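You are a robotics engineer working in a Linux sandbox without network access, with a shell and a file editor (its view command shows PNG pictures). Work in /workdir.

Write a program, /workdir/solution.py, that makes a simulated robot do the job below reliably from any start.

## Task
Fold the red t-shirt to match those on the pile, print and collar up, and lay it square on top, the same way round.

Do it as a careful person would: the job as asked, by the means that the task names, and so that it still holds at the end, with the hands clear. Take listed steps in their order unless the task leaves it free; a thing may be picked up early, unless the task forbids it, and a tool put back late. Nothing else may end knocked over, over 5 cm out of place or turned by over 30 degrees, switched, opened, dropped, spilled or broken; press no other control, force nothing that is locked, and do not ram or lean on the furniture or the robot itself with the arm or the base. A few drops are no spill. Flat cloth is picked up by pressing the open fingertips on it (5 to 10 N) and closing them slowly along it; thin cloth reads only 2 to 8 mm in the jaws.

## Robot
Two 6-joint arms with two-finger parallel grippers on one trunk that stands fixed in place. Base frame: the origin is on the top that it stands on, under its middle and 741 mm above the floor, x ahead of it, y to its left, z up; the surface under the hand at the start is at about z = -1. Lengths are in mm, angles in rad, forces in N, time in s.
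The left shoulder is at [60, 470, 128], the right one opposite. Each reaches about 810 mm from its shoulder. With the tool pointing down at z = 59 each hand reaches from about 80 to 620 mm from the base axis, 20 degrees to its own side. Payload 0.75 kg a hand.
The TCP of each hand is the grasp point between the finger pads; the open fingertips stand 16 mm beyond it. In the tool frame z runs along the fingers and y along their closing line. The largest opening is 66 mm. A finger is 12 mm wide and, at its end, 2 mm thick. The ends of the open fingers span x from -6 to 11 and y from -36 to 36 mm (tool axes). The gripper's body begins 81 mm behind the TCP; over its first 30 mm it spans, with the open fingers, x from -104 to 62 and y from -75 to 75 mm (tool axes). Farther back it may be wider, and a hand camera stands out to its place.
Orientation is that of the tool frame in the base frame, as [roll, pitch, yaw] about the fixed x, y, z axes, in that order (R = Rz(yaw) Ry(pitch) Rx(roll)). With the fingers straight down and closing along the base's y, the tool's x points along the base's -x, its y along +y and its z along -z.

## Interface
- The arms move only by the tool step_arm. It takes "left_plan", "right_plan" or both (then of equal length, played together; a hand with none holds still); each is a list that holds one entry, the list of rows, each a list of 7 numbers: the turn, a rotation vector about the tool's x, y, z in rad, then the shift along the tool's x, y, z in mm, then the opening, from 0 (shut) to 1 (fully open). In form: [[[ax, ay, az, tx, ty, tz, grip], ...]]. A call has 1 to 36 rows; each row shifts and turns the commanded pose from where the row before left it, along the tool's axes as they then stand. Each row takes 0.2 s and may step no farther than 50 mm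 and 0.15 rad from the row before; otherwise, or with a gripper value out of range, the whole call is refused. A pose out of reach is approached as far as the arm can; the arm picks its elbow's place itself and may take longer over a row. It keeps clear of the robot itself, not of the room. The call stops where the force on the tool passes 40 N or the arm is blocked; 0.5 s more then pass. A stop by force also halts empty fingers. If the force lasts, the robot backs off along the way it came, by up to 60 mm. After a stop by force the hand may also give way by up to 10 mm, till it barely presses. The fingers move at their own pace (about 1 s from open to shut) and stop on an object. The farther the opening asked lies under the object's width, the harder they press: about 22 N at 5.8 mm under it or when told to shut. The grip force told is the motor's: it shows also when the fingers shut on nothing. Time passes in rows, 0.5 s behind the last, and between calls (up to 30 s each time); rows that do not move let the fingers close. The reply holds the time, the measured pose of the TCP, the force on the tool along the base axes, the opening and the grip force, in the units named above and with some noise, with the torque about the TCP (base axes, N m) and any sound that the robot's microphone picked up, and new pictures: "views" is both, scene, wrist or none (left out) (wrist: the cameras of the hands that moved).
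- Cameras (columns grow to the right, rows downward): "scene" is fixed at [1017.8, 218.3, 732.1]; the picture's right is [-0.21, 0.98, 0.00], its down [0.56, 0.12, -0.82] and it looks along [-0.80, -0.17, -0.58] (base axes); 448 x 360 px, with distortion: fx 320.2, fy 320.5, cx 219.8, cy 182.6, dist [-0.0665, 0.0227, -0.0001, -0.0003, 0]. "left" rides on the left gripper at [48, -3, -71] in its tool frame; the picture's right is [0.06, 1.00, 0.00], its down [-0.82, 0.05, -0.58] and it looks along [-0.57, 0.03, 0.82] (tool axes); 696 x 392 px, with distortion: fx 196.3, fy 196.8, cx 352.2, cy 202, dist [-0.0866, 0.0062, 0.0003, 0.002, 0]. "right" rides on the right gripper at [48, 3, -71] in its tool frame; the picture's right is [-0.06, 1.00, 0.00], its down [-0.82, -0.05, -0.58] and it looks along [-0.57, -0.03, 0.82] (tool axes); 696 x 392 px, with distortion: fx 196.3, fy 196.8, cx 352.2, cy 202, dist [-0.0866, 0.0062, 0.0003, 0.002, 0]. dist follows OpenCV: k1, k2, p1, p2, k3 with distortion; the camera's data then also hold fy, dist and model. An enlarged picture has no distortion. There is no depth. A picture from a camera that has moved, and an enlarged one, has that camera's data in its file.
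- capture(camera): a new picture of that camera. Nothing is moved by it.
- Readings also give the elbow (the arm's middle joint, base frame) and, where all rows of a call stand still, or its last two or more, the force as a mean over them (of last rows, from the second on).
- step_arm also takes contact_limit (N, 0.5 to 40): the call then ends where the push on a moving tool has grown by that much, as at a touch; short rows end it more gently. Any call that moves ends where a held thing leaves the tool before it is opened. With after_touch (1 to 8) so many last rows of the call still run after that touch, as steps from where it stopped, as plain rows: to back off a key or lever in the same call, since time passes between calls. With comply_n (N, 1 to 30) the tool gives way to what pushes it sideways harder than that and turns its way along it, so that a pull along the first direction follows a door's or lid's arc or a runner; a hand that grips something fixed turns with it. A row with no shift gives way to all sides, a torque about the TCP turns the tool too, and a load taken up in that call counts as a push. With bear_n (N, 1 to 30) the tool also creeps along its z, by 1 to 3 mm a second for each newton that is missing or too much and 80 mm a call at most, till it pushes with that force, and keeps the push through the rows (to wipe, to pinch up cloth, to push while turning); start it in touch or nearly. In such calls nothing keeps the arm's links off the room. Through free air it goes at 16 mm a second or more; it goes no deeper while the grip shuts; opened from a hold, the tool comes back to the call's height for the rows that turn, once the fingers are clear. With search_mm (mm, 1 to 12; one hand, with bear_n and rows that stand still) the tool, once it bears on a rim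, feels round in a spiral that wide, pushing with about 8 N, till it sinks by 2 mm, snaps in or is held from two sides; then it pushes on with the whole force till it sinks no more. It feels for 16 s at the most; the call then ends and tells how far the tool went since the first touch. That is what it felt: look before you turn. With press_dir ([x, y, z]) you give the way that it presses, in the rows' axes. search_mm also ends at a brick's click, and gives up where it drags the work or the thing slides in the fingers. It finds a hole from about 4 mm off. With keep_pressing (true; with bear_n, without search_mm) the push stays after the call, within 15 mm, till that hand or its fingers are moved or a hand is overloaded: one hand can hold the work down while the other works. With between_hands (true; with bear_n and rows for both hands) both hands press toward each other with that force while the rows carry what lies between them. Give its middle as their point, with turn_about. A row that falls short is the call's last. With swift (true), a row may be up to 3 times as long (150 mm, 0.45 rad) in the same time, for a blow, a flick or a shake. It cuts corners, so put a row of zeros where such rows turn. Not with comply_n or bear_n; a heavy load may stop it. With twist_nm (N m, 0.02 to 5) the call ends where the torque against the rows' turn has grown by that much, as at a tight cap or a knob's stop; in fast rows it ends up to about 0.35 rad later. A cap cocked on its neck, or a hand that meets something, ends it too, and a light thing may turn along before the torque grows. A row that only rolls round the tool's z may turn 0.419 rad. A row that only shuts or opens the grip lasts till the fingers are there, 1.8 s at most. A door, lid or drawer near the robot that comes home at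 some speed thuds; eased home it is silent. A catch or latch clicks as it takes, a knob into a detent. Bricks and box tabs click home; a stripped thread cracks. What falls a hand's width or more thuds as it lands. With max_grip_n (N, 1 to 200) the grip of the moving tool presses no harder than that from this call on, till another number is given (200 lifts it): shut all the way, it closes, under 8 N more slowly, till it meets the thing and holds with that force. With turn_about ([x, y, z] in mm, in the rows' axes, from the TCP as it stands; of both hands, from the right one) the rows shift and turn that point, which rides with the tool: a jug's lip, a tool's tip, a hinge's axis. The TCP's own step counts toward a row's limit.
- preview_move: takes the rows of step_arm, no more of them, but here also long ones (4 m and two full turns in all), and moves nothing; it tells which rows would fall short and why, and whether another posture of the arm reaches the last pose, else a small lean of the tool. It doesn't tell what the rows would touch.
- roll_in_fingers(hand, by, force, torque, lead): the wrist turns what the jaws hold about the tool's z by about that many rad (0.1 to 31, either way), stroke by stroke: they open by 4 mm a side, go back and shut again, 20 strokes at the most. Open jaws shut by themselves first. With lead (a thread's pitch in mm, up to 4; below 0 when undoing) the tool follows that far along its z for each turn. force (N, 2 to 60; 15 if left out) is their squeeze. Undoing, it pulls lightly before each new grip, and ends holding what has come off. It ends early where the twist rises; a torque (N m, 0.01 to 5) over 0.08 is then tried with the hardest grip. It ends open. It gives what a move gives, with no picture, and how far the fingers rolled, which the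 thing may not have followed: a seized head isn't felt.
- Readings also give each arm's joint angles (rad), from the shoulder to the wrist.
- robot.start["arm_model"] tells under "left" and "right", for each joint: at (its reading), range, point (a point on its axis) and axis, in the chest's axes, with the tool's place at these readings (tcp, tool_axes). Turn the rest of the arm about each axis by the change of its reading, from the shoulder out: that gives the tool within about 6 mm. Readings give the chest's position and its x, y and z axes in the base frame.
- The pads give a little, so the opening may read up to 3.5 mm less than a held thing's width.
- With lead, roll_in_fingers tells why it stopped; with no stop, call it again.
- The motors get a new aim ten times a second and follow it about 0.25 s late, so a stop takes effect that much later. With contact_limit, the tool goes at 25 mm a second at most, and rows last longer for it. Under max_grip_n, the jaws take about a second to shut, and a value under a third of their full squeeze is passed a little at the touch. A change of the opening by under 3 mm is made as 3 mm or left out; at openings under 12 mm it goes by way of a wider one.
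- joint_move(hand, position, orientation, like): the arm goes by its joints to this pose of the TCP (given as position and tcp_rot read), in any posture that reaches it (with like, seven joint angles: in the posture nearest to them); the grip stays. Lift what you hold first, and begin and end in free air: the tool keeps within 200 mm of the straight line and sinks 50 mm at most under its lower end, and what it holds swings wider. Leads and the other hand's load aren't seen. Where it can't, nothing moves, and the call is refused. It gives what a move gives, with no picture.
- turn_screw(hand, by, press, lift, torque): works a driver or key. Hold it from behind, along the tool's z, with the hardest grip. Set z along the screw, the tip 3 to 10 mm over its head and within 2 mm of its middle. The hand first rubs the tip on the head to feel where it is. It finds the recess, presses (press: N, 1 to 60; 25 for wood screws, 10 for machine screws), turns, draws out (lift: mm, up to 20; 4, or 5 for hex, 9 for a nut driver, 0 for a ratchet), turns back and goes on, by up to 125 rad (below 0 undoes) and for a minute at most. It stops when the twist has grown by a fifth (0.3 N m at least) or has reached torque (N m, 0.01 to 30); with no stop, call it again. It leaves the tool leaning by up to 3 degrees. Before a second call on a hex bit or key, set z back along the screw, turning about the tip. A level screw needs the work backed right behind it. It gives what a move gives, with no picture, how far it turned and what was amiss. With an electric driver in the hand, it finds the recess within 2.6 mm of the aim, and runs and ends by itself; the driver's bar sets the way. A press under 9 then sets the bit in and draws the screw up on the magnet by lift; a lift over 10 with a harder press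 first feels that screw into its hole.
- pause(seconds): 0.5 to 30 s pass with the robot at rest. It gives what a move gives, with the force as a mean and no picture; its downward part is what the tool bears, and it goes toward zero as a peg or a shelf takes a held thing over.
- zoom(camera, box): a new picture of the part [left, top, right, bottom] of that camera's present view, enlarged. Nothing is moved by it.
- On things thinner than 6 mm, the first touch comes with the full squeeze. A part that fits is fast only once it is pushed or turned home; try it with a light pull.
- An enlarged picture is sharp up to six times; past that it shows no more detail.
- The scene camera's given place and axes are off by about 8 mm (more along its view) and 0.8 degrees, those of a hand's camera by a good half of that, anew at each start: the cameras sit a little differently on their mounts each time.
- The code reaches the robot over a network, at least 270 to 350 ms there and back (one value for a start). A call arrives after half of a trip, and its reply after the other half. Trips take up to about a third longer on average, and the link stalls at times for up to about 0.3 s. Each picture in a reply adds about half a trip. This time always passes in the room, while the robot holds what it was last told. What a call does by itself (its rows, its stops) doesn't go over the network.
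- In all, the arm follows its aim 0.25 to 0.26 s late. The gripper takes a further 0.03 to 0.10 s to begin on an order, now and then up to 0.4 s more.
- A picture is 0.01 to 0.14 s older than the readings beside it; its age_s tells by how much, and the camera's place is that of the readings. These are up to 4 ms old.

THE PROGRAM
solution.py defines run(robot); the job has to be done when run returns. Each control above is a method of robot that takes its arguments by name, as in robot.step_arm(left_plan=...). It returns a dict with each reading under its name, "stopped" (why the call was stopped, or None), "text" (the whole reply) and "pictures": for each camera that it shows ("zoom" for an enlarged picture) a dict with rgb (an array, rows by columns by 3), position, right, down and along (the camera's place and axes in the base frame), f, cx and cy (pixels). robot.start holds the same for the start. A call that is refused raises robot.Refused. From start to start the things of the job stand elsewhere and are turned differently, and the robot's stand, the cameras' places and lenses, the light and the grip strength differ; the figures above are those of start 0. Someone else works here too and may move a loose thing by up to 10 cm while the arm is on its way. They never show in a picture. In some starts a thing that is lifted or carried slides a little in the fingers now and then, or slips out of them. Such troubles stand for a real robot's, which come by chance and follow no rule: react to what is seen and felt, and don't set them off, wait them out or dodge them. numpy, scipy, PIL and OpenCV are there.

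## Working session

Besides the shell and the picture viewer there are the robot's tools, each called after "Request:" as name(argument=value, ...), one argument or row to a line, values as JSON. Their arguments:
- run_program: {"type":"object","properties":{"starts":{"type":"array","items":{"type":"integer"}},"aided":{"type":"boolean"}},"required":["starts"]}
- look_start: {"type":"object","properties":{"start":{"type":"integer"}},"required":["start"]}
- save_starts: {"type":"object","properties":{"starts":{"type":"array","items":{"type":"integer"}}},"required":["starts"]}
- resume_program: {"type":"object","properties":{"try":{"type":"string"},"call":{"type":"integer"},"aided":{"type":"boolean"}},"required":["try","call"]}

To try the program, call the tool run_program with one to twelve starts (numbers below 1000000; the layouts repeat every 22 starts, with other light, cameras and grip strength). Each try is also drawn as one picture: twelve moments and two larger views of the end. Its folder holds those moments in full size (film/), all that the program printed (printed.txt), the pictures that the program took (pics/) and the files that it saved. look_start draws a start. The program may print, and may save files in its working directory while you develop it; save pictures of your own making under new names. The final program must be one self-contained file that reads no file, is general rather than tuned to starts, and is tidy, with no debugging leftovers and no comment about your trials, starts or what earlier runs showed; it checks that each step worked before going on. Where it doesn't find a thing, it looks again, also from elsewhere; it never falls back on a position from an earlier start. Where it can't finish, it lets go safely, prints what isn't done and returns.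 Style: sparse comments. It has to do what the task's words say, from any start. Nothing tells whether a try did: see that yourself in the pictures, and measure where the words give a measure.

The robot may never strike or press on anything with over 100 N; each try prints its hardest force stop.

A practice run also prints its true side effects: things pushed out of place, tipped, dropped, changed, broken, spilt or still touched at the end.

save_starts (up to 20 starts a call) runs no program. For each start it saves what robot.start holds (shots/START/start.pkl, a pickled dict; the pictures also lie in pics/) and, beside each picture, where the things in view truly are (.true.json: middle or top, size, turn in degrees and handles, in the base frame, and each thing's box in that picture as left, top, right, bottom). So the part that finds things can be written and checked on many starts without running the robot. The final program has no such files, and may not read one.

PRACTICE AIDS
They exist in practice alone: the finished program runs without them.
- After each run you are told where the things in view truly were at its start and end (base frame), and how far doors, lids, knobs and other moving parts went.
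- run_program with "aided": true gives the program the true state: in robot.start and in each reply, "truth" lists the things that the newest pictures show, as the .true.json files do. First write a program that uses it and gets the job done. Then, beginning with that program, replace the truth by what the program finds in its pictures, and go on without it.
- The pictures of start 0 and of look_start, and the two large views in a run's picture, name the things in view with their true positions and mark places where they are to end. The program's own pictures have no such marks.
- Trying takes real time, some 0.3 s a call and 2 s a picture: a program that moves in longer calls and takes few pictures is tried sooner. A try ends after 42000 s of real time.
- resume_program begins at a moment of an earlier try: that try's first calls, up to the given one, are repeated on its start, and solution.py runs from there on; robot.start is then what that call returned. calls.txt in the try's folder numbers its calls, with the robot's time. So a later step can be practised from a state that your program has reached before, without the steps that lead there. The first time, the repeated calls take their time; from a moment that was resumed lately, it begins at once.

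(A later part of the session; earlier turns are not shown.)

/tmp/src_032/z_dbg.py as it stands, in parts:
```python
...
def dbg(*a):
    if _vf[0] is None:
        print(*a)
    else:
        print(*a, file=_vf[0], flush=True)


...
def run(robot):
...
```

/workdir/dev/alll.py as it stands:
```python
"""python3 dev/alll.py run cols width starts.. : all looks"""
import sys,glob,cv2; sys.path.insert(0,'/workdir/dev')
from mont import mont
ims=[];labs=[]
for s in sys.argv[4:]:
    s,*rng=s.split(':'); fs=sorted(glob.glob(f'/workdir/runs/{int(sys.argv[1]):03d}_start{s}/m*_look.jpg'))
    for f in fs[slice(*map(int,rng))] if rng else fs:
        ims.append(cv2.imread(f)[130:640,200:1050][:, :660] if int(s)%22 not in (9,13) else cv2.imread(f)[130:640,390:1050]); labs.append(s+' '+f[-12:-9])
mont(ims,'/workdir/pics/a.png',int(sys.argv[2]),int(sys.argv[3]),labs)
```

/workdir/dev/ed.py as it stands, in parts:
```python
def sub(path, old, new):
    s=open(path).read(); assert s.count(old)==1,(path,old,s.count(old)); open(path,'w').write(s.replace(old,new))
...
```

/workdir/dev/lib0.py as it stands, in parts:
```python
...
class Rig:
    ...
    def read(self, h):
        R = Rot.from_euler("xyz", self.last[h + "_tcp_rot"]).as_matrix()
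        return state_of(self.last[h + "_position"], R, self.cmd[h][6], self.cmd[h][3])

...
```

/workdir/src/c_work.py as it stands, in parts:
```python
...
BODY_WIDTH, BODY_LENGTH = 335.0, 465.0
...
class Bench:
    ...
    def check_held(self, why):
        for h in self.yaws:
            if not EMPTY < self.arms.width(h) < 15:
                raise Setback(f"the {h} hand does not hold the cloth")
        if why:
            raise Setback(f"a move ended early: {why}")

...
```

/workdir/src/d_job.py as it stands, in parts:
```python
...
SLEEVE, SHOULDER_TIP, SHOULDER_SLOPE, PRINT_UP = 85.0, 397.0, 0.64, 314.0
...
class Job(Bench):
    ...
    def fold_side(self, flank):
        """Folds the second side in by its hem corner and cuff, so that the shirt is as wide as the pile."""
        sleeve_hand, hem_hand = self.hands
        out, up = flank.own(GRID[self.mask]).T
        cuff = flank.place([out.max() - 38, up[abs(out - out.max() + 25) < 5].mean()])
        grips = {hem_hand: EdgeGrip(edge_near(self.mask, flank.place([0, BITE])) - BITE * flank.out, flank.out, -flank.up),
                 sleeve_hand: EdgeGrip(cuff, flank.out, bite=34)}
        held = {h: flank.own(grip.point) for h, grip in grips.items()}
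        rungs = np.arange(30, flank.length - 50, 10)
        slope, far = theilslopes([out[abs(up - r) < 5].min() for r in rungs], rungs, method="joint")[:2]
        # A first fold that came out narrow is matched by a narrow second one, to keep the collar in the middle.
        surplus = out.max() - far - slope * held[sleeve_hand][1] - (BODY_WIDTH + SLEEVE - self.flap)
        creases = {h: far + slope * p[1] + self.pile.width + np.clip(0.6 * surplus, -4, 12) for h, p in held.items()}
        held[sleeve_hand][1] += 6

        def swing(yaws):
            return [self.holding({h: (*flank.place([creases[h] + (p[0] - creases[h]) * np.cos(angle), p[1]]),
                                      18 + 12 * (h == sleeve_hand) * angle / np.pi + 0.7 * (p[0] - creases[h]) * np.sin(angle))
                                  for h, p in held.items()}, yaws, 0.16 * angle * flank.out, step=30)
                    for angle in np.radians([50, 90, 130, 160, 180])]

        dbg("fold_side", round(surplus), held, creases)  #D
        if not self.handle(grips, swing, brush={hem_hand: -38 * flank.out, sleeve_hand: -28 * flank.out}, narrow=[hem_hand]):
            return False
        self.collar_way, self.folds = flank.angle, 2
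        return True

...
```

```bash
cd /workdir && cat src/c_work.py
```

```text
# ---------------------------------------------------------------- looking and handling

# Poses of the left hand as x, y, z, yaw and lean; the right hand mirrors them.
SURVEY = [(250, 440, 270, 0, 0), (250, 300, 280, -0.7, 0), (350, 200, 400, 0, 0.6), (330, 150, 190, 0, 0),
          (330, 150, 190, 1.6, 0), (330, 400, 190, 1.6, 0), (250, 300, 280, 1.05, 0), (490, 320, 190, 0, 0)]
OVERVIEW = [(420, 280, 280, 0, 0), (210, 280, 290, 0, 0), (300, 200, 410, 2.1, 0.6)]
BODY_WIDTH, BODY_LENGTH = 335.0, 465.0
HOVER, BITE, EMPTY = 125.0, 29.0, 0.6


def robot_room(points):
    """How far points lie from the trunk and from the arms' base plates."""
    plates = [Box(SHOULDER[h][:2], 0, 216, 210).distance(points) for h in HANDS]
    return np.min([np.linalg.norm(points, axis=-1) - 60, *plates], axis=0)


class TipGrip:
    """The fingers close across a tip. They lean away from the heap, narrow side to it, and so take nothing else."""

    tilt, leeway, follow, thickness, nudge = 0.0, 0.8, 0.0, (EMPTY, 6.2), 7.0

    def __init__(self, tip, turn):
        self.point, self.outward, self.turn = tip[0] - 14 * tip[1], tip[1], turn
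        self.ways = [heading(angle_of(self.outward) + np.pi / 2)]

    def stance(self, way, skew):
        """Where the middle of the jaws comes down, and their opening."""
        return self.point, 0.72

    def dislike(self, yaw, lean):
        return 2 * abs(lean - 0.42) if heading(yaw) @ self.outward < 0 else 1.2 + 2 * abs(lean + 0.5)


class EdgeGrip:
    """One finger comes down on the point, a bite inside an edge, and the other, a little lower, beside the edge.

    They close along one of the ways, give or take leeway; afterwards the hand turns by turn.
    """

    tilt, turn, follow, thickness, nudge = 0.06, 0.0, 0.0, (EMPTY, 12.0), 7.0

    def __init__(self, point, *ways, bite=BITE, leeway=0.55):
        self.point, self.ways, self.outward, self.bite, self.leeway = point, ways, ways[0], bite, leeway

    def stance(self, way, skew):
        span = (self.bite + 12) / np.cos(skew)
        return self.point + span / 2 * heading(angle_of(way) + skew), span / JAWS

    @staticmethod
    def dislike(yaw, lean):
        return 2 * abs(lean)


class LayerGrip(EdgeGrip):
    """The hand follows as it closes, so the inner finger stays put while the outer one scoops up every layer."""

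    tilt, follow, thickness, nudge = 0.2, 17.0, (4.6, 14.0), 10.0


class Bench:
    """The arms, and what they know of the table, the pile and the shirt."""

    def __init__(self, robot):
        self.arms = Arms(robot)
        self.errors, self.level, self.floor = np.zeros(30), -4.0, None
        self.table, self.walled, self.fixed = None, False, STAND_BALLS
        self.views = self.cloth = self.ink = self.mask = self.pile = self.home = self.moved = None
        self.stacked, self.beneath = False, None
        self.yaws, self.misses, self.trim = {}, {}, dict.fromkeys(HANDS, 0.0)

    def pictures(self):
        return [View(c, self.arms.reply).correct(self.errors) for c in self.arms.reply["pictures"]]

    def tour(self, poses, hands=HANDS):
        views = []
        for x, y, z, yaw, lean in poses:
            points = {h: [x, y * SIDE[h], z] for h in hands}
            self.arms.travel({h: reaching(h, p, yaw * SIDE[h], 1, lean * heading(bearing(h, p))) for h, p in points.items()},
                             views="both" if (x, y, z, yaw, lean) == poses[-1] else "wrist")
            views += self.pictures()
            if (x, y, z, yaw, lean) == OVERVIEW[1]:
                self.arms.resync()
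        return views

    def survey(self, ahead):
        """Calibrates arms and cameras, and finds the table, the pile and the shirt."""
        self.errors, self.pile = np.zeros(30), None
        views = self.tour([(x + ahead, y + ahead, *rest) for x, y, *rest in SURVEY] + OVERVIEW)
        self.errors, self.level = calibrate(views)
        self.arms.set_offsets({"left": self.errors[:6], "right": self.errors[12:18]})
        self.table = find_table(views, self.level)
        if self.table.distance(np.array([BODY_WIDTH + 40, 0])) > 0:
            raise Setback("the table ahead is too short to spread a shirt on")
        self.walled = is_walled(views, self.table, self.level)
        if self.walled:
            self.fixed = np.r_[STAND_BALLS, [[*self.table.place([0, self.table.length / 2 + 10 + 1e5]), 0, 1e5]]]
            dbg("walled")  #D
        dbg_keep("calibration", (self.errors, self.level, vars(self.table)))  #D
        latest = depth_in(cloth_map(views[-7:], self.level + 6)[0]) > 10
        dbg("stale views", [i for i, v in enumerate(views) if is_missing(v, latest, self.level)])  #D
        self.interpret([v for v in views[:-7] if not is_missing(v, latest, self.level)] + views[-7:])
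        if not self.mask.any():
            raise Setback("no shirt in view")
        self.home = Box(self.pile.centre, self.pile.angle)
        self.feel_table()

    def feel_table(self):
        """Sets the fingertips gently on a bare spot, to learn at what height each hand reads the table."""
        spots = {}
        for h in HANDS:
            ring = SHOULDER[h][:2] + np.concatenate([r * heading(np.linspace(-1.5, 1.5, 41)).T for r in (290, 350, 410)])
            handy = 190 - abs(ring[:, 1] * SIDE[h] - 330) / 1.5
            room = np.min([self.room(ring), -sample(depth_in(self.mask), ring), handy], axis=0)
            spots[h] = np.array([*ring[room.argmax()], self.level, 0, 0, 0, 0.6])
        self.arms.travel(self.over(spots, HOVER))
        self.arms.run([{h: shifted(s, (0, 0, 14)) for h, s in spots.items()} | {"step": 25},
                       {h: shifted(s, (0, 0, -12)) for h, s in spots.items()} | {"step": 1.5}], contact_limit=25)
        felt = {h: np.clip(self.arms.measured(h)[2], self.level - 9, self.level + 3) for h in HANDS}
        dbg("felt", {h: round(z - self.level, 1) for h, z in felt.items()})  #D
        self.floor = np.mean(list(felt.values()))
        self.arms.move(self.over(spots, HOVER))

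    def look(self, closely_at=None, track_pile=True):
        views = self.tour(OVERVIEW)
        if closely_at is not None:
            x, y = closely_at
            poses = [(max(x + dx, 260), max(abs(y) + dy, 60), 200, 0, 0) for dx, dy in ((-40, -90), (90, 0), (-40, 90))]
            views += self.tour(poses, HANDS[:1] if y > 0 else HANDS[1:])
        self.interpret(views, track_pile)

    def interpret(self, views, track_pile=True):
        self.views = views
        self.cloth, self.ink = cloth_map(views, self.level + 6)
        if track_pile:
            self.find_pile()
        rest = blobs(morph(self.cloth & (self.pile.distance(GRID) > 12), cv2.MORPH_OPEN, 8), 12000)
        self.mask = rest[0] if rest and not self.stacked else np.zeros_like(self.cloth)
        dbg("look", _n[0], "area", area(self.mask), "pile", self.pile.centre.round(), np.degrees(self.pile.angle).round(), round(self.pile.width), round(self.pile.length), round(self.pile.height - self.level), self.pile.own(self.pile.print).round())  #D
        dbg_map("look", views, self.level + 6, [self.mask], [self.pile, self.table], [t[0] for t in tips(self.mask)] if self.mask.any() else [])  #D

    def find_pile(self):
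        known = (self.pile.height, self.pile.angle) if self.pile else ()
        tops = [folded_top(self.views, blob, self.level, *known) for blob in blobs(self.cloth, 30000) if area(blob) < 90000]
        tops = [t for t in tops if t and t.height > self.level + 25
                and area(t.mask ^ (t.distance(GRID) < 0)) < 0.2 * area(t.mask)
                and (self.pile is None or np.linalg.norm(t.centre - self.pile.centre) < 170)]
        for pile in tops[:1]:
            if self.stacked and self.beneath:
                pile = self.pile.carried_to(Box(pile.place(self.beneath.centre), pile.angle + self.beneath.angle))
            if self.moved == "pile":
                self.home = Box(self.home.centre + pile.centre - self.pile.centre,
                                self.home.angle + pile.angle - self.pile.angle)
            self.set_pile(pile)
        if self.pile is None:
            raise Setback("no pile in view")

    def set_pile(self, pile):
        self.pile = pile
        steps = np.linspace(-0.45, 0.45, 6)
        spots = pile.place(np.array(list(itertools.product(steps * pile.width, steps * pile.length))))
        self.arms.obstacles = np.r_[self.fixed, [[*p, pile.height - 36, 28] for p in spots]]

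    def table_room(self, points):
        """How far points lie from the table's edge and the robot."""
        return np.minimum(-self.table.distance(points), robot_room(points))

    def room(self, points):
        return np.minimum(self.table_room(points), self.pile.distance(points) - 20)

    def cramped(self, hand, points):
        """By how much points lie too near the trunk or a wall, or too far behind the trunk, for a hand."""
        behind = np.where(points[..., 1] * SIDE[hand] > 60, 90, 120) - points[..., 0]
        wall = self.walled * (self.table.own(points)[..., 1] - self.table.length / 2 + 70)
        return np.max([160 - np.linalg.norm(points, axis=-1), behind, wall], axis=0).clip(0)

    def pinches(self, hand, grip):
        """States that set both fingertips down at a grip, as (cost, state, the arm's balls)."""
        ahead = bearing(hand, grip.point)
        ground = self.floor + (self.pile.distance(grip.point) < 0) * (self.pile.height - self.level + 4)
        for (rank, way), turn, lean in itertools.product(enumerate(grip.ways), np.radians(np.arange(0, 360, 15)),
                                                         np.linspace(-0.8, 0.8, 17)):
            skew = wrap(2 * turn) / 2
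            if abs(skew) > grip.leeway:
                continue
            yaw = ahead + wrap(angle_of(way) + np.pi / 2 + turn - ahead)
            middle, opening = grip.stance(way, skew)
            state = np.array([*middle, ground, yaw, *lean * heading(yaw) - grip.tilt * heading(angle_of(way) + skew), opening])
            if inverse(hand, shifted(state, (0, 0, 22)), 1) is None:
                continue
            balls = arm_balls(hand, state, self.arms.obstacles)
            if balls is not None:
                outward = SIDE[hand] * (yaw + grip.turn)
                twist = max(abs(outward + 0.9) - 2.6, 0) + 0.05 * abs(outward - 1.2)
                yield 0.8 * rank + 0.6 * abs(skew) / grip.leeway + grip.dislike(yaw, lean) + twist, state, balls

    def apart(self, wished, least=0.0):
        """States at the wished points that are in reach, with the wrists leaning apart as far as they need to."""
        middle = np.mean([s[:2] for s in wished.values()], axis=0)
        for kept, spread in [*itertools.product((1, 0.5, 0), least + np.arange(0, 0.7, 0.07)), (1, 0)]:
            states = {h: reaching(h, s[:3], s[3], s[6], kept * s[4:6] + spread * unit(middle - s[:2]))
                      for h, s in wished.items()}
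            if self.arms.fits(states, 22):
                break
        return states

    def holding(self, points, yaws, lean=(0, 0), spread=0.0, **pace):
        """A stop for shut hands, with heights above the table."""
        return self.apart({h: np.array([*p[:2], min(p[2] + self.floor, 235 + 1.3 * reach(h, p)), yaws[h], *lean, 0])
                           for h, p in points.items()}, spread) | pace

    def plan(self, grips, *legs, dearest=5.0):
        """The cheapest pinch from which the hands can follow the stops that the legs give for their yaws, or None."""
        options = [(sum(o[0] for o in choice), {h: o[1] for h, o in zip(grips, choice)})
                   for choice in itertools.product(*(list(self.pinches(h, g)) for h, g in grips.items()))
                   if len(choice) < 2 or gap(choice[0][2], choice[1][2]) > 18]
        idle, tried = {h: self.aside(h) for h in HANDS if h not in grips}, []
        why = []  #D
        for cost, states in sorted(options, key=lambda o: o[0]):
            yaws = {h: s[3] + grips[h].turn for h, s in states.items()}
            if cost > dearest or len(tried) > 40 or tried.count(yaws) > 1:
                continue
            tried.append(yaws)
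            try:
                stops = [self.over(states, 25)] + [stop for leg in legs for stop in leg(yaws)]
                if self.arms.is_free([self.over(states, HOVER)], idle | states) and self.arms.is_free(stops, idle | states):
                    dbg("plan", round(cost, 2), len(why), why[:1], {h: s.round(2).tolist() for h, s in states.items()})  #D
                    return states
                why.append(dbg_why(self.arms, stops, idle | states))  #D
            except Setback as e:  #D
                why.append(str(e))  #D
            except Setback:
                pass
        dbg("no plan", (len(options), [(h, g.point.round().tolist(), len(list(self.pinches(h, g)))) for h, g in grips.items()]), *[f"\n   {np.round(list(y.values()), 1)} {w}" for y, w in zip(tried, why)][::12])  #D
        return None

    @staticmethod
    def aside(hand):
        return reaching(hand, [260, 480 * SIDE[hand], 290], 0, 1)

    def over(self, states, height, opening=None):
        return self.apart({h: shifted(s, (0, 0, height), opening) for h, s in states.items()})

    def check_unmoved(self, views):
        """Neither the shirt nor the pile may be missing where they were last seen, unless that was just looked into."""
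        before, self.moved = self.moved, None
        for name, mask, height in (("pile", self.pile.mask, self.pile.height - 6), ("shirt", self.mask, self.level + 6)):
            if name != before and any(is_missing(v, mask, height) for v in views):
                self.moved = name
                raise Setback(f"the {name} has been moved")

    def close_on(self, states, grips):
        """Presses the open fingertips down, shuts them and lifts them a little. Returns why that ended early, or None."""
        arms = self.arms
        above = {h: shifted(s, (0, 0, np.sin(grips[h].tilt) * s[6] * JAWS / 2 + 14)) for h, s in states.items()}
        arms.move(self.over(states, 45), above | {"step": 16})
        down = {}
        for h, s in above.items():
            # The arm is softer the farther it reaches, so there the aim lies deeper.
            depth = (np.interp(reach(h, s), [180, 270, 400, 500, 600, 800], [-1.5, 1.7, 3.8, 5.9, 8.5, 15])
                     - 4 * min(abs(s[4:6] @ heading(s[3])), 0.35) - np.clip(arms.lag(h)[2], -4, 1))
            down[h] = shifted(s, (*0.7 * arms.lag(h)[:2].clip(-8, 8), -14 - depth))
        arms.run([{h: shifted(s, (0, 0, self.trim[h])) for h, s in down.items()} | {"rows": 5}])
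        self.misses |= {h: (arms.measured(h) - s)[:2] for h, s in states.items()}
        scooping = any(grips[h].follow for h in states)
        for again in (False, True, True):
            shut = {h: shifted(s, (*-grips[h].follow * grips[h].outward, self.trim[h] - 3 * scooping), 0)
                    for h, s in down.items()}
            rest = [{"rows": 4}] if scooping or again else []
            why = arms.run([shut | {"rows": 6 if scooping else 1}, *rest, self.over(shut, 30)])
            if why is None or "force" not in why:
                break
            for h in down:
                self.trim[h] += 1.5 * (f"{h} hand" in why)
        for h in down:
            if arms.width(h) < EMPTY:
                self.trim[h] = max(self.trim[h] - 1, -2)
        return why

    def pinch(self, states, grips):
        """Takes hold of the cloth. A hand that gets too much or too little tries once more, farther out or in."""
        arms = self.arms
        arms.travel({h: self.aside(h) for h in HANDS} | self.over(states, HOVER), views="wrist")
        dbg_map("hover", self.pictures(), self.level + 6, [self.mask], [s[:2] + np.outer([-1, 1], 33 * s[6] * heading(s[3] + np.pi / 2)) for s in states.values()])  #D
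        self.check_unmoved(self.pictures())
        self.yaws = {h: s[3] + grips[h].turn for h, s in states.items()}
        why = self.close_on(states, grips)
        excess = {h: np.sign(arms.width(h) - np.clip(arms.width(h), *grips[h].thickness)) for h in states}
        shifts = {h: grips[h].nudge * excess[h] * grips[h].outward for h in states if excess[h]}
        if shifts:
            dbg("REGRIP", excess)  #D
            arms.move({h: shifted(arms.state[h], (0, 0, -10)) for h in shifts},
                      {h: shifted(states[h], (0, 0, 14)) for h in shifts} | {"rows": 4})
            why = self.close_on({h: shifted(states[h], (*shift, 0)) for h, shift in shifts.items()}, grips)
            self.misses |= {h: self.misses[h] + shift for h, shift in shifts.items()}
        self.check_held(why)

    def check_held(self, why):
        for h in self.yaws:
            if not EMPTY < self.arms.width(h) < 15:
                raise Setback(f"the {h} hand does not hold the cloth")
        if why:
            raise Setback(f"a move ended early: {why}")

    def carry(self, *stops, **options):
        options["views"] = "both"  #D
        self.check_held(self.arms.run(stops, **options))

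    def let_go(self, brush=None, narrow=()):
        """Opens the fingers, brushes the edge between them flat, and draws them out along their length."""
        states, stops = {h: self.arms.state[h] for h in self.yaws}, []
        brush = brush or dict.fromkeys(states, (0, 0))
        for shift, pace in ((lambda h, s: (0, 0, 15 * abs(tool_axes(s)[2, 1])), {}), (lambda h, s: 0, {"rows": 2}),
                            (lambda h, s: (*brush[h], 8 if h in narrow else 12), {"step": 16}),
                            (lambda h, s: -40 * tool_axes(s)[:, 2], {"step": 20}), (lambda h, s: (0, 0, HOVER - 40), {})):
            states = self.apart({h: drawn_in(h, shifted(s, shift(h, s), 0.22 if h in narrow and len(stops) < 3 else 0.45))
                                 for h, s in states.items()})
            stops.append(states | pace)
        self.arms.run(stops)
        self.yaws = {}

    def put_down(self):
        """After a setback: lowers what is still held onto the free middle of the table, and lets go."""
        states = {h: self.arms.state[h] for h in self.yaws}
        held = [s for h, s in states.items() if self.arms.width(h) > EMPTY and s[2] > self.floor + 80]
        with contextlib.suppress(Setback):
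            if held:
                shift = [300, -80 * np.sign(self.pile.centre[1])] - np.mean(held, axis=0)[:2]
                middle = np.mean(list(states.values()), axis=0)[:2]
                goals = {h: drawn_in(h, shifted(s, (*shift + 0.15 * (middle - s[:2]), 0)), 700) for h, s in states.items()}
                descent = [{h: (max(s[0], 220), s[1], max(share * (s[2] - self.floor), 30)) for h, s in goals.items()}
                           for share in (0.8, 0)]
                self.arms.run([self.holding(points, {h: s[3] for h, s in states.items()}, step=30) for points in descent])
            if states:
                self.let_go()
        shut = {h: shifted(self.arms.state[h], opening=0.6) for h in HANDS if self.arms.width(h) < 20}
        if shut:
            self.arms.run([shut])
        self.yaws = {}
```

```bash
cd /workdir && sed -n 243,262p src/d_job.py && cat src/a_arm.py | sed -n 150,299p && cat dev/ed.py
```

```text
                frame = Flank(start + share * (goal.place([-200, mean]) - start), angle + share * turn, goal.handed)
                points = {h: frame.place([0, (u - mean) * min(0.94 + share / 8, 1)]) for h, u in held.items()}
                ahead = max(150 - min(p[0] for p in points.values()), 0)
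                stops.append(self.holding({h: (p[0] + ahead, p[1], z) for h, p in points.items()}, partly(yaws, grips, share)))
            return stops

        def lay(yaws):
            return [self.holding({h: (*goal.place([-away, u]), z) for h, u in held.items()}, yaws, step=step)
                    for away, z, step in ((drop + pull, drop + 35, 30), (drop + pull, drop + 12, 8), (body + pull, body, 22),
                                          (85, 80, 35), (0, 16, 25))]

        for pull in (55, 20, -20) if print_up else (-20, -60):
            dbg("turn_over", round(line), goal.corner, np.degrees(goal.angle).round(), round(goal.cost), pull, round(top), round(usual))  #D
            if self.handle(grips, lift, lay, brush={hem_hand: -25 * goal.up, sleeve_hand: 25 * goal.up}):
                self.collar_way, self.folds, self.turns = goal.angle, int(print_up), self.turns + 1
                return True
        return False

    def fold_side(self, flank):
        """Folds the second side in by its hem corner and cuff, so that the shirt is as wide as the pile."""
    clear = min(gap(balls, obstacles), gap(tool, own), (tool[4:, 2] - tool[4:, 3]).min())
    return balls if clear > 5 else None


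def joint_readings(hand, reply):
    mirror = -SIDE[hand]
    return np.delete(reply[hand + "_joint angles"], 2) * [mirror, 1, 1, mirror, 1, mirror]


def read_pose(hand, reply):
    axes = Rotation.from_euler("xyz", reply[hand + "_tcp_rot"]).as_matrix()
    return reply[hand + "_position"] + FINGERTIP * axes[:, 2], axes


def joint_effect(hand, q, point):
    """Shift of a point on the tool, and turn of the tool, for a small turn of each joint (6 x 6)."""
    points, axes = forward(hand, q)[:2]
    return np.c_[np.cross(axes, point - points), axes].T


class Arms:
    """Moves the hands through true states, allowing for the joints' zero offsets."""

    def __init__(self, robot):
        self.robot = robot
        self.reply = robot.start
        self.offsets = {h: np.zeros(6) for h in HANDS}
        self.obstacles = STAND_BALLS
        self.aim, self.state = {}, {}
        for h in HANDS:
            self.restart(h, min(self.width(h) / JAWS, 1.0))

    def width(self, hand):
        return self.reply[hand + "_gripper_width"]

    def true_state(self, hand, pose, opening):
        error = joint_effect(hand, joint_readings(hand, self.reply), pose[0]) @ self.offsets[hand]
        return state_of(hand, pose[0] + error[:3], Rotation.from_rotvec(error[3:]).as_matrix() @ pose[1], opening)

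    def measured(self, hand):
        return self.true_state(hand, read_pose(hand, self.reply), self.state[hand][6])

    def lag(self, hand):
        return (self.state[hand] - self.measured(hand))[:3]

    def restart(self, hand, opening):
        self.aim[hand] = read_pose(hand, self.reply)
        self.state[hand] = self.true_state(hand, self.aim[hand], opening)

    def resync(self):
        """Where a free, lightly loaded hand rests far from its aim, a stop has left the robot with another aim."""
        for h in HANDS:
            (point, axes), (aim_point, aim_axes) = read_pose(h, self.reply), self.aim[h]
            if np.linalg.norm(point - aim_point) > 8 or Rotation.from_matrix(axes.T @ aim_axes).magnitude() > 0.04:
                dbg("RESYNC", h, point - aim_point)  #D
                self.restart(h, self.state[h][6])

    def set_offsets(self, offsets):
        self.offsets = offsets
        self.state = {h: self.true_state(h, self.aim[h], self.state[h][6]) for h in HANDS}

    def divide(self, stops, start, step, turn):
        rows = [dict(start or self.state)]
        for stop in stops:
            first = rows[-1]
            change = {h: stop.get(h, first[h]) - first[h] for h in HANDS}
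            need = [max(np.linalg.norm(d[:3]) / stop.get("step", step), self.swing(first[h], d) / turn)
                    for h, d in change.items()]
            count = max(int(np.ceil(max(need))), stop.get("rows", 1))
            rows += [{h: first[h] + change[h] * (i + 1) / count for h in HANDS} for i in range(count)]
        return rows[1:]

    def path(self, stops, start=None):
        """States of both hands, row by row. A stop may give its own "step" or its least number of "rows"."""
        rows = [{h: s if inverse(h, s) is not None else reaching(h, s[:3], s[3], s[6], s[4:6]) for h, s in row.items()}
                for row in self.divide(stops, start, 46.0, 0.135)]
        return self.divide(rows, start, 46.5, 0.14)

    @staticmethod
    def swing(state, change):
        axes = np.array([tool_axes(state + change * k) for k in np.linspace(0, 1, 7)])
        return 6 * Rotation.from_matrix(axes[:-1].transpose(0, 2, 1) @ axes[1:]).magnitude().max()

    def fits(self, states, apart=12):
        balls = [arm_balls(h, states[h], self.obstacles) for h in HANDS if h in states]
        return all(b is not None for b in balls) and (len(balls) < 2 or gap(*balls) > apart)

    def is_free(self, stops, start=None):
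        try:
            return all(self.fits(stop) for stop in stops) and all(self.fits(row) for row in self.path(stops, start))
        except Setback:
            return False

    def command(self, hand, state):
        q = inverse(hand, state)
        error = joint_effect(hand, joint_readings(hand, self.reply) if q is None else q, state[:3]) @ self.offsets[hand]
        return state[:3] - error[:3], Rotation.from_rotvec(-error[3:]).as_matrix() @ tool_axes(state)

    def encode(self, rows, hands):
        """The robot's plans for states that follow one another, and the poses in which they end."""
        plans, aim = {h + "_plan": [[]] for h in hands}, dict(self.aim)
        for row, h in itertools.product(rows, hands):
            (p0, r0), (p1, r1) = aim[h], self.command(h, row[h])
            shift = r0.T @ (p1 - p0 - FINGERTIP * (r1 - r0)[:, 2])
            numbers = [*Rotation.from_matrix(r0.T @ r1).as_rotvec(), *shift, np.clip(row[h][6], 0, 1)]
            plans[h + "_plan"][0].append([float(n) for n in numbers])
            aim[h] = p1, r1
        return plans, aim

    def would_fall_short(self, stops):
        plans = self.encode(self.path(stops)[:36], [h for h in HANDS if h in stops[0]])[0]
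        return "fall short" in self.robot.preview_move(**plans)["text"]

    def run(self, stops, **options):
        """Plays the stops, and returns why the robot ended them early, or None."""
        hands = [h for h in HANDS if any(h in stop for stop in stops)]
        rows = self.path(stops)
        while rows:
            now, rows = rows[:36], rows[36:]
            plans, aim = self.encode(now, hands)
            try:
                self.reply = self.robot.step_arm(**plans, **options | ({"views": "none"} if rows else {}))
            except self.robot.Refused as refusal:
                finer = self.divide(now + rows, None, 25, 0.07)
                if len(finer) == len(now + rows):
                    return f"refused: {refusal}"
                rows = finer
                continue
            self.aim, self.state = aim, dict(now[-1])
            dbg_move(self, hands, len(now))  #D
            why = self.reply["stopped"] or ("out of reach" if "out of reach" in self.reply["text"] else None)
            if why:
                for h in hands:
                    self.restart(h, min(self.width(h) / JAWS, 1.0) if self.width(h) > 18 else 0.0)
                return why
        return None

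    def move(self, *stops, **options):
        why = self.run(stops, **options)
        if why:
            raise Setback(f"a move ended early: {why}")

    def travel(self, goal, **options):
        """Takes empty hands to their goals by the first of a few simple routes that is free."""
        single = [{h: s} for h, s in goal.items()]
        back = {h: reaching(h, [300, 330 * SIDE[h], 260], s[3], s[6]) for h, s in goal.items()}
        routes = [[goal], single, single[::-1]] + [[{**goal, h: s}, goal] for h, s in back.items()] + [[back, goal]]
        self.move(*next((r for r in routes if self.is_free(r)), routes[-1]), **options)


def sub(path, old, new):
    s=open(path).read(); assert s.count(old)==1,(path,old,s.count(old)); open(path,'w').write(s.replace(old,new))
def block(path, first, upto, new):
    s=open(path).read(); a=s.index(first); b=s.index(upto,a+1) if upto else len(s); open(path,'w').write(s[:a]+new+s[b:])
A,B,C,D=['/workdir/src/'+n for n in('a_arm.py','b_see.py','c_work.py','d_job.py')]
```

```bash
cd /workdir && python3 - <<'E'
exec(open('dev/ed.py').read())
sub(D,'''        # A first fold that came out narrow is matched by a narrow second one, to keep the collar in the middle.
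        surplus = out.max() - far - slope * held[sleeve_hand][1] - (BODY_WIDTH + SLEEVE - self.flap)
        creases = {h: far + slope * p[1] + self.pile.width + np.clip(0.6 * surplus, -4, 12) for h, p in held.items()}
''','''        creases = {h: far + slope * p[1] + self.pile.width for h, p in held.items()}
        # Too narrow a flap would spring back.
        for h, seam in ((hem_hand, 0), (sleeve_hand, out[abs(up - 230) < 5].max())):
            creases[h] -= np.clip(creases[h] - seam + 50, 0, 14)
''')
sub(D,'dbg("fold_side", round(surplus), held, creases)','dbg("fold_side", held, creases)')
sub(C,'''        options["views"] = "both"  #D
        self.check_held(self.arms.run(stops, **options))
''','''        self.check_held(self.arms.run([*stops, {"rows": 3}], **options))
''')
E
grep -n "views" src/z_dbg.py | head -20; python3 dev/alll.py 032 4 450 2204 | tail -3
```

```text
43:def mosaic(views, height):
45:    for v in views:
52:def dbg_map(name, views, height, masks=(), lines=(), points=()):
53:    im = cv2.resize(mosaic(views, height), None, fx=2, fy=2, interpolation=cv2.INTER_CUBIC)
125:    job.arms.run([{"left": job.arms.state["left"], "right": job.arms.state["right"]}], views="both")
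```

View /workdir/pics/a.png

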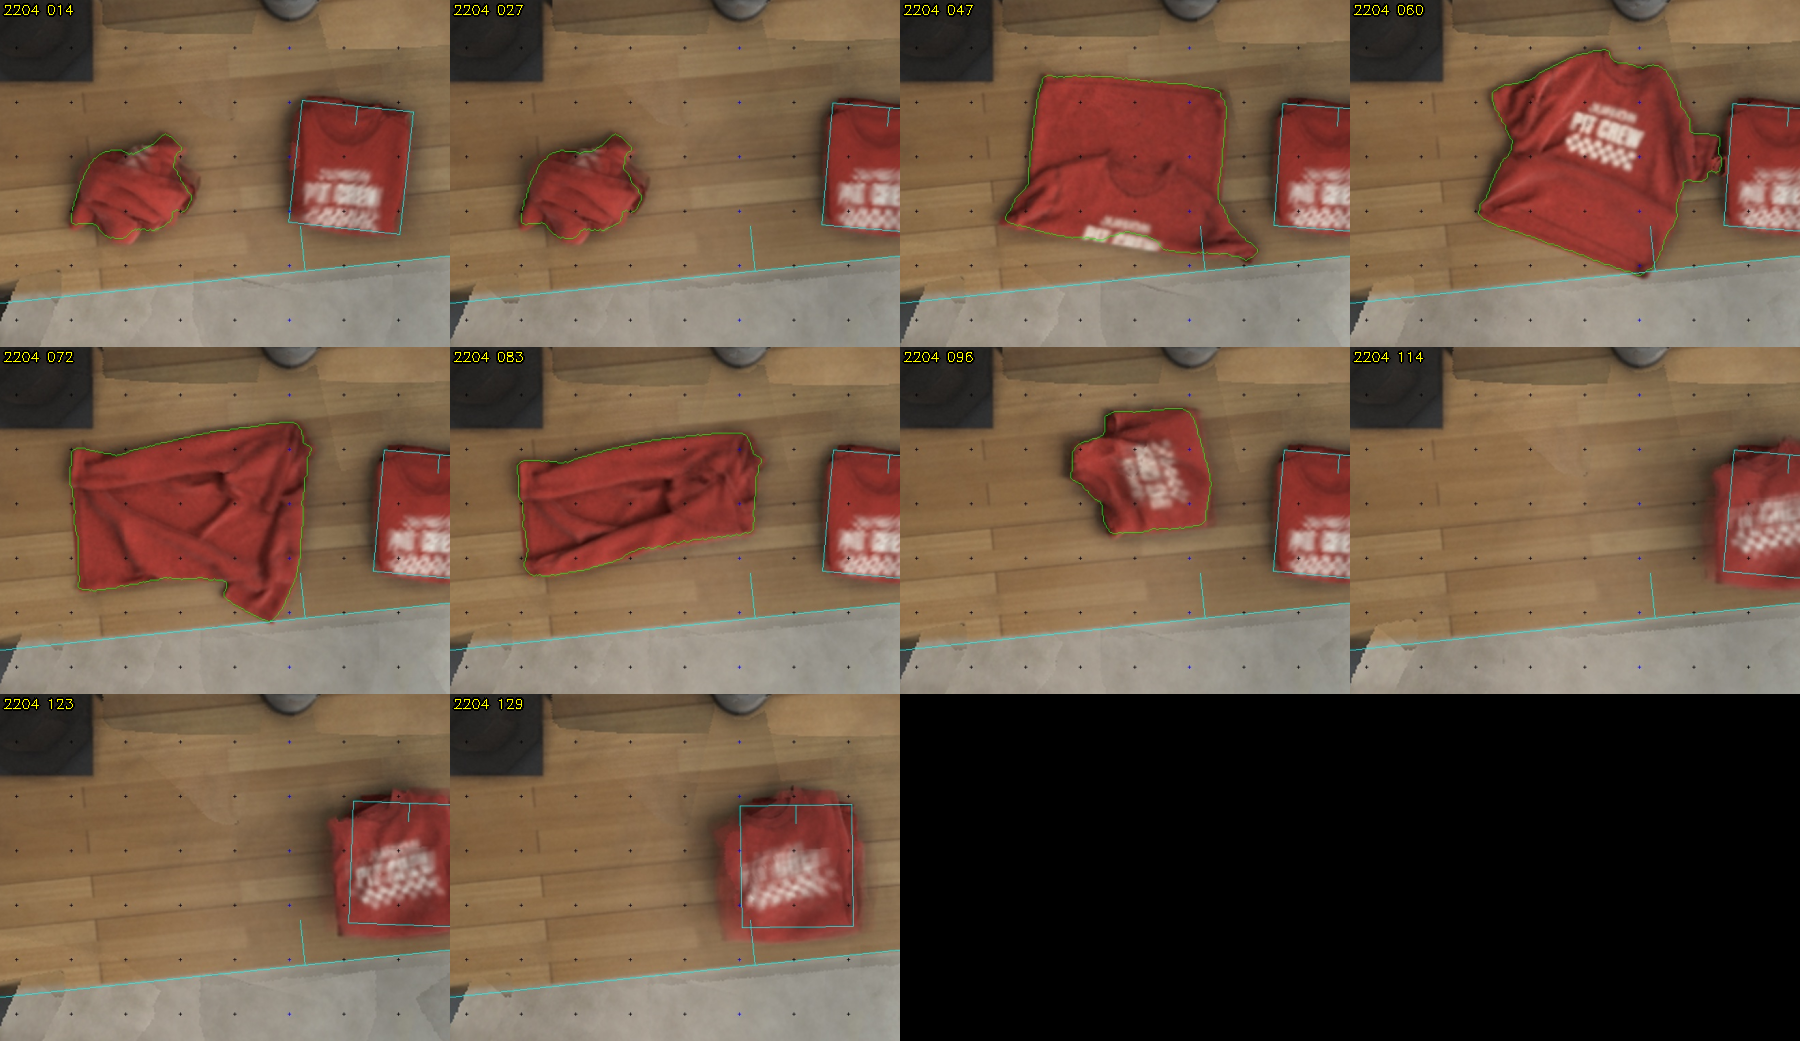

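```bash
cd /workdir && cat dev/mk.py && cat dev/q33.py && sed -n 1,60p dev/replay.py && grep -n "def print_frame" -A22 src/b_see.py
```

```text
"""python3 dev/mk.py run starts : cache masks of all looks"""
exec(open('/workdir/dev/t3.py').read().split("if __name__")[0])
import re
dbg=lambda *a:None; dbg_map=lambda *a:None
for d in sys.argv[1:]:
    r=d.split('/')[-1]; j=job(r); txt=open(f'runs/{r}/verbose.txt').read(); cur='start'; laid=None; out=[]
    for l in txt.splitlines():
        w=l.split()[0] if l.split() else ''
        if w in 'shake_out draw_in spread_out turn_over fold_side fold_in_half stack'.split(): cur=w
        if w in('turn_over','spread_out'):
            m=re.search(r'\[ *([-\d.]+) +([-\d.]+) *\] ([-\d.]+)',l); laid=np.radians(float(m[3]))+np.pi*(w=='spread_out')
        m=re.match(r'look (\d+)',l)
        if m and cur and cur!='stack':
            n=int(m[1])
            try: j.interpret(j.get((n-2,n-1,n)))
            except Setback: continue
            T=[t for l in j.L if l[0]==n and l[3] for t in l[3].get('truth',[]) if t['name']=='red t-shirt']
            out.append(dict(n=n,stage=cur,laid=laid,mask=j.mask,ink=j.ink.astype(np.float16),pile=vars(j.pile),table=vars(j.table),level=j.level,truth=T[0] if T else None)); cur=None
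    pickle.dump(out,open(f'runs/{r}/masks.pkl','wb'))
"""second fold: flap at the hem against the strip's and packet's widths (final builds and debug builds)"""
__name__='x'
exec(open('/workdir/dev/replay.py').read())
import re
for d in sys.argv[1:]:
    try: ms=pickle.load(open(d+('/looks.pkl' if os.path.exists(d+'/looks.pkl') else '/masks.pkl'),'rb'))
    except FileNotFoundError: continue
    top=re.findall(r'^TOP \[.*?\] (\d+) (\d+)',open(d+'/verbose.txt').read(),re.M)
    for k,m in enumerate(ms[:-1]):
        M,M2=m['mask'],ms[k+1]['mask']; pr=lambda m:area((m['ink']>.4)&m['mask'])
        if not(105000<area(M)<140000 and 75000<area(M2)<105000 and pr(m)<600 and pr(ms[k+1])<600): continue
        s=np.sign(m['pile']['centre'][1]); W=m['pile']['width']; box=fit_box(M,s*1.72); f=flank_of(M,box,-s)
        if not f.straight: continue
        out,up=f.own(GRID[M]).T; rungs=np.arange(30,f.length-50,10); slope,far=theilslopes([out[abs(up-r)<5].min() for r in rungs],rungs,method='joint')[:2]
        cu=up[abs(out-out.max()+25)<5].mean(); sur=out.max()-far-slope*cu-(420-((335-W)/2+5))
        b=fit_box(M2,f.angle); a,u=b.own(GRID[M2]).T; w=lambda r:np.ptp(a[abs(u-r)<6])
        row=f'W {W:.0f} hemflap {-(far+slope*29+W):.0f} chestflap {-(far+slope*cu+W):.0f} surplus {sur:3.0f} strip {b.width:.0f} {[round(w(u.min()+r)) for r in (25,70,150,250,350)]}'
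        if k+2<len(ms) and 35000<area(ms[k+2]['mask'])<60000:
            p=fit_box(ms[k+2]['mask'],f.angle); row+=f' packet {p.width:.0f} {p.length:.0f}'
        print(d[5:8],d[14:].ljust(4),row,top[-1:] )
"""python3 dev/replay.py runs/NNN_* : top views of a try of the final build, from its saved pictures"""
exec(open('/workdir/dev/env.py').read())
import json
dbg=lambda *a:None
o=load('031_start1996')[0][3]; MOUNT={}
for h in HANDS:
    p=o['pictures'][h]; R=Rotation.from_euler('xyz',o[h+'_tcp_rot']).as_matrix()
    MOUNT[h]=R.T@(np.array(p['position'])-o[h+'_position']),R.T@np.stack([p[k] for k in('right','down','along')],1)
def replies(d):
    out={}
    for f in sorted(glob.glob(d+'/pics/*.png')):
        n,c=os.path.basename(f)[:-4].split('_'); p=json.load(open(f[:-3]+'json')); p['file']=f; r=out.setdefault(int(n),{'pictures':{}}); r['pictures'][c]=p
        if c in HANDS:
            R=Rotation.from_matrix(np.stack([p[k] for k in('right','down','along')],1)@MOUNT[c][1].T); t=p['position']-R.apply(MOUNT[c][0])
            q=inverse(c,state_of(c,t+16*R.as_matrix()[:,2],R.as_matrix(),1),-3); q=np.ones(6) if q is None else q; m=-SIDE[c]
            r|={c+'_position':t,c+'_tcp_rot':R.as_euler('xyz'),c+'_gripper_width':66,c+'_joint angles':np.insert(q*[m,1,1,m,1,m],2,0)}
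    return out
def views(r):
    for p in r['pictures'].values(): p['rgb']=cv2.imread(p['file'])[...,::-1].copy()
    return [View(c,r) for c in r['pictures']]
class Still(Job):
    def __init__(s):
        class R: start=o
        super().__init__(R)
if __name__=='__main__':
  for d in sys.argv[1:]:
    RS=replies(d); ns=sorted(RS); j=Still(); V=[v for n in ns[1:12] for v in views(RS[n])]
    j.errors,j.level=calibrate(V); j.table=find_table(V,j.level); j.interpret(V); log=[]; keep=[]
    for i,n in enumerate(ns):
        P=RS[n]['pictures']
        if len(P)==3 and abs(P['left']['position'][2]-508)<40 and abs(P['right']['position'][2]-508)<40 and abs(P['left']['position'][1]-196)<50:
            close=ns[i+1:i+4] if [len(RS[k]['pictures']) for k in ns[i+1:i+4]]==[1,1,2] else []
            V=[v.correct(j.errors) for k in ns[i-2:i+1]+close for v in views(RS[k])]; cloth=cloth_map(V,j.level+6)[0]
            done=not j.stacked and close and not blobs(morph(cloth&(j.pile.distance(GRID)>40),cv2.MORPH_OPEN,8),12000)
            j.interpret(V,not done); pile=j.pile
            if done:
                top=folded_top(V,j.cloth&(pile.distance(GRID)<80),j.level,angle=pile.angle); j.stacked=True
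                low,high=np.percentile(pile.own(GRID[top.mask]),[.3,99.7],axis=0); beyond=np.array([-low,high])-[pile.width/2,pile.length/2]
                cv2.imwrite(f'{d}/m{n:03d}_end.jpg',dbg_map('',V,pile.height+20,[],[pile]))
                T=f'TOP {pile.own(top.centre).round()} {top.width:.0f} {top.length:.0f} {np.degrees(wrap(top.angle-pile.angle)):.0f} {top.height-j.level:.0f} {(pile.own(top.print)-pile.own(pile.print)).round()} {beyond.T.ravel().round()}'
                pile.height,j.beneath=top.height,Box(top.own(pile.centre),pile.angle-top.angle)
            cv2.imwrite(f'{d}/m{n:03d}_look.jpg',dbg_map('',V,j.level+6,[j.mask],[j.pile,j.table]))
            log+=[f'look {n} area {area(j.mask)} pile {pile.centre.round()} {np.degrees(pile.angle):.0f} {pile.width:.0f} {pile.length:.0f}']+([T] if done else [])
            keep.append(dict(n=n,mask=j.mask,ink=j.ink.astype(np.float16),pile=dict(vars(j.pile)),table=vars(j.table),level=j.level,errors=j.errors))
    open(d+'/verbose.txt','w').write('\n'.join(log)+'\n'); pickle.dump(keep,open(d+'/looks.pkl','wb'))
295:def print_frame(ink, region, rough_angle):
296-    """The middle of the print, turned so that the rows of its letters run across."""
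297-    points, weights = GRID[region & (ink > 0.2)], ink[region & (ink > 0.2)]
298-
299-    def sharpness(angle):
300-        up = points @ heading(angle)
301-        rows = np.bincount((up - up.min() + 12).astype(int), weights, 400)
302-        return (ndimage.gaussian_filter1d(rows, 3, order=1) ** 2).sum()
303-
304-    frame = Box(np.average(points, axis=0, weights=weights), max(rough_angle + np.radians(np.arange(-25, 26)), key=sharpness))
305-    low, high = np.percentile(frame.own(points)[:, 0], [3, 97])
306-    return Box(frame.place([(low + high) / 2, 0]), frame.angle)
307-
308-
309-def folded_top(views, blob, table, height=None, angle=None):
310-    """The top face of what lies folded in a blob, with its height and print, or None if it shows no print."""
311-    near = morph(blob, cv2.MORPH_DILATE, 15)
312-    height = height or print_height(views, depth_in(blob) > 0.3 * depth_in(blob).max(), table)
313-    ink = (cloth_map(views, height)[1] > 0.4) & near
314-    faces = blobs(cloth_map(views, height - 6)[0] & near, 15000)
315-    if area(ink) < 3000 or not faces:
316-        return None
317-    middle = GRID[ink].mean(axis=0)
```

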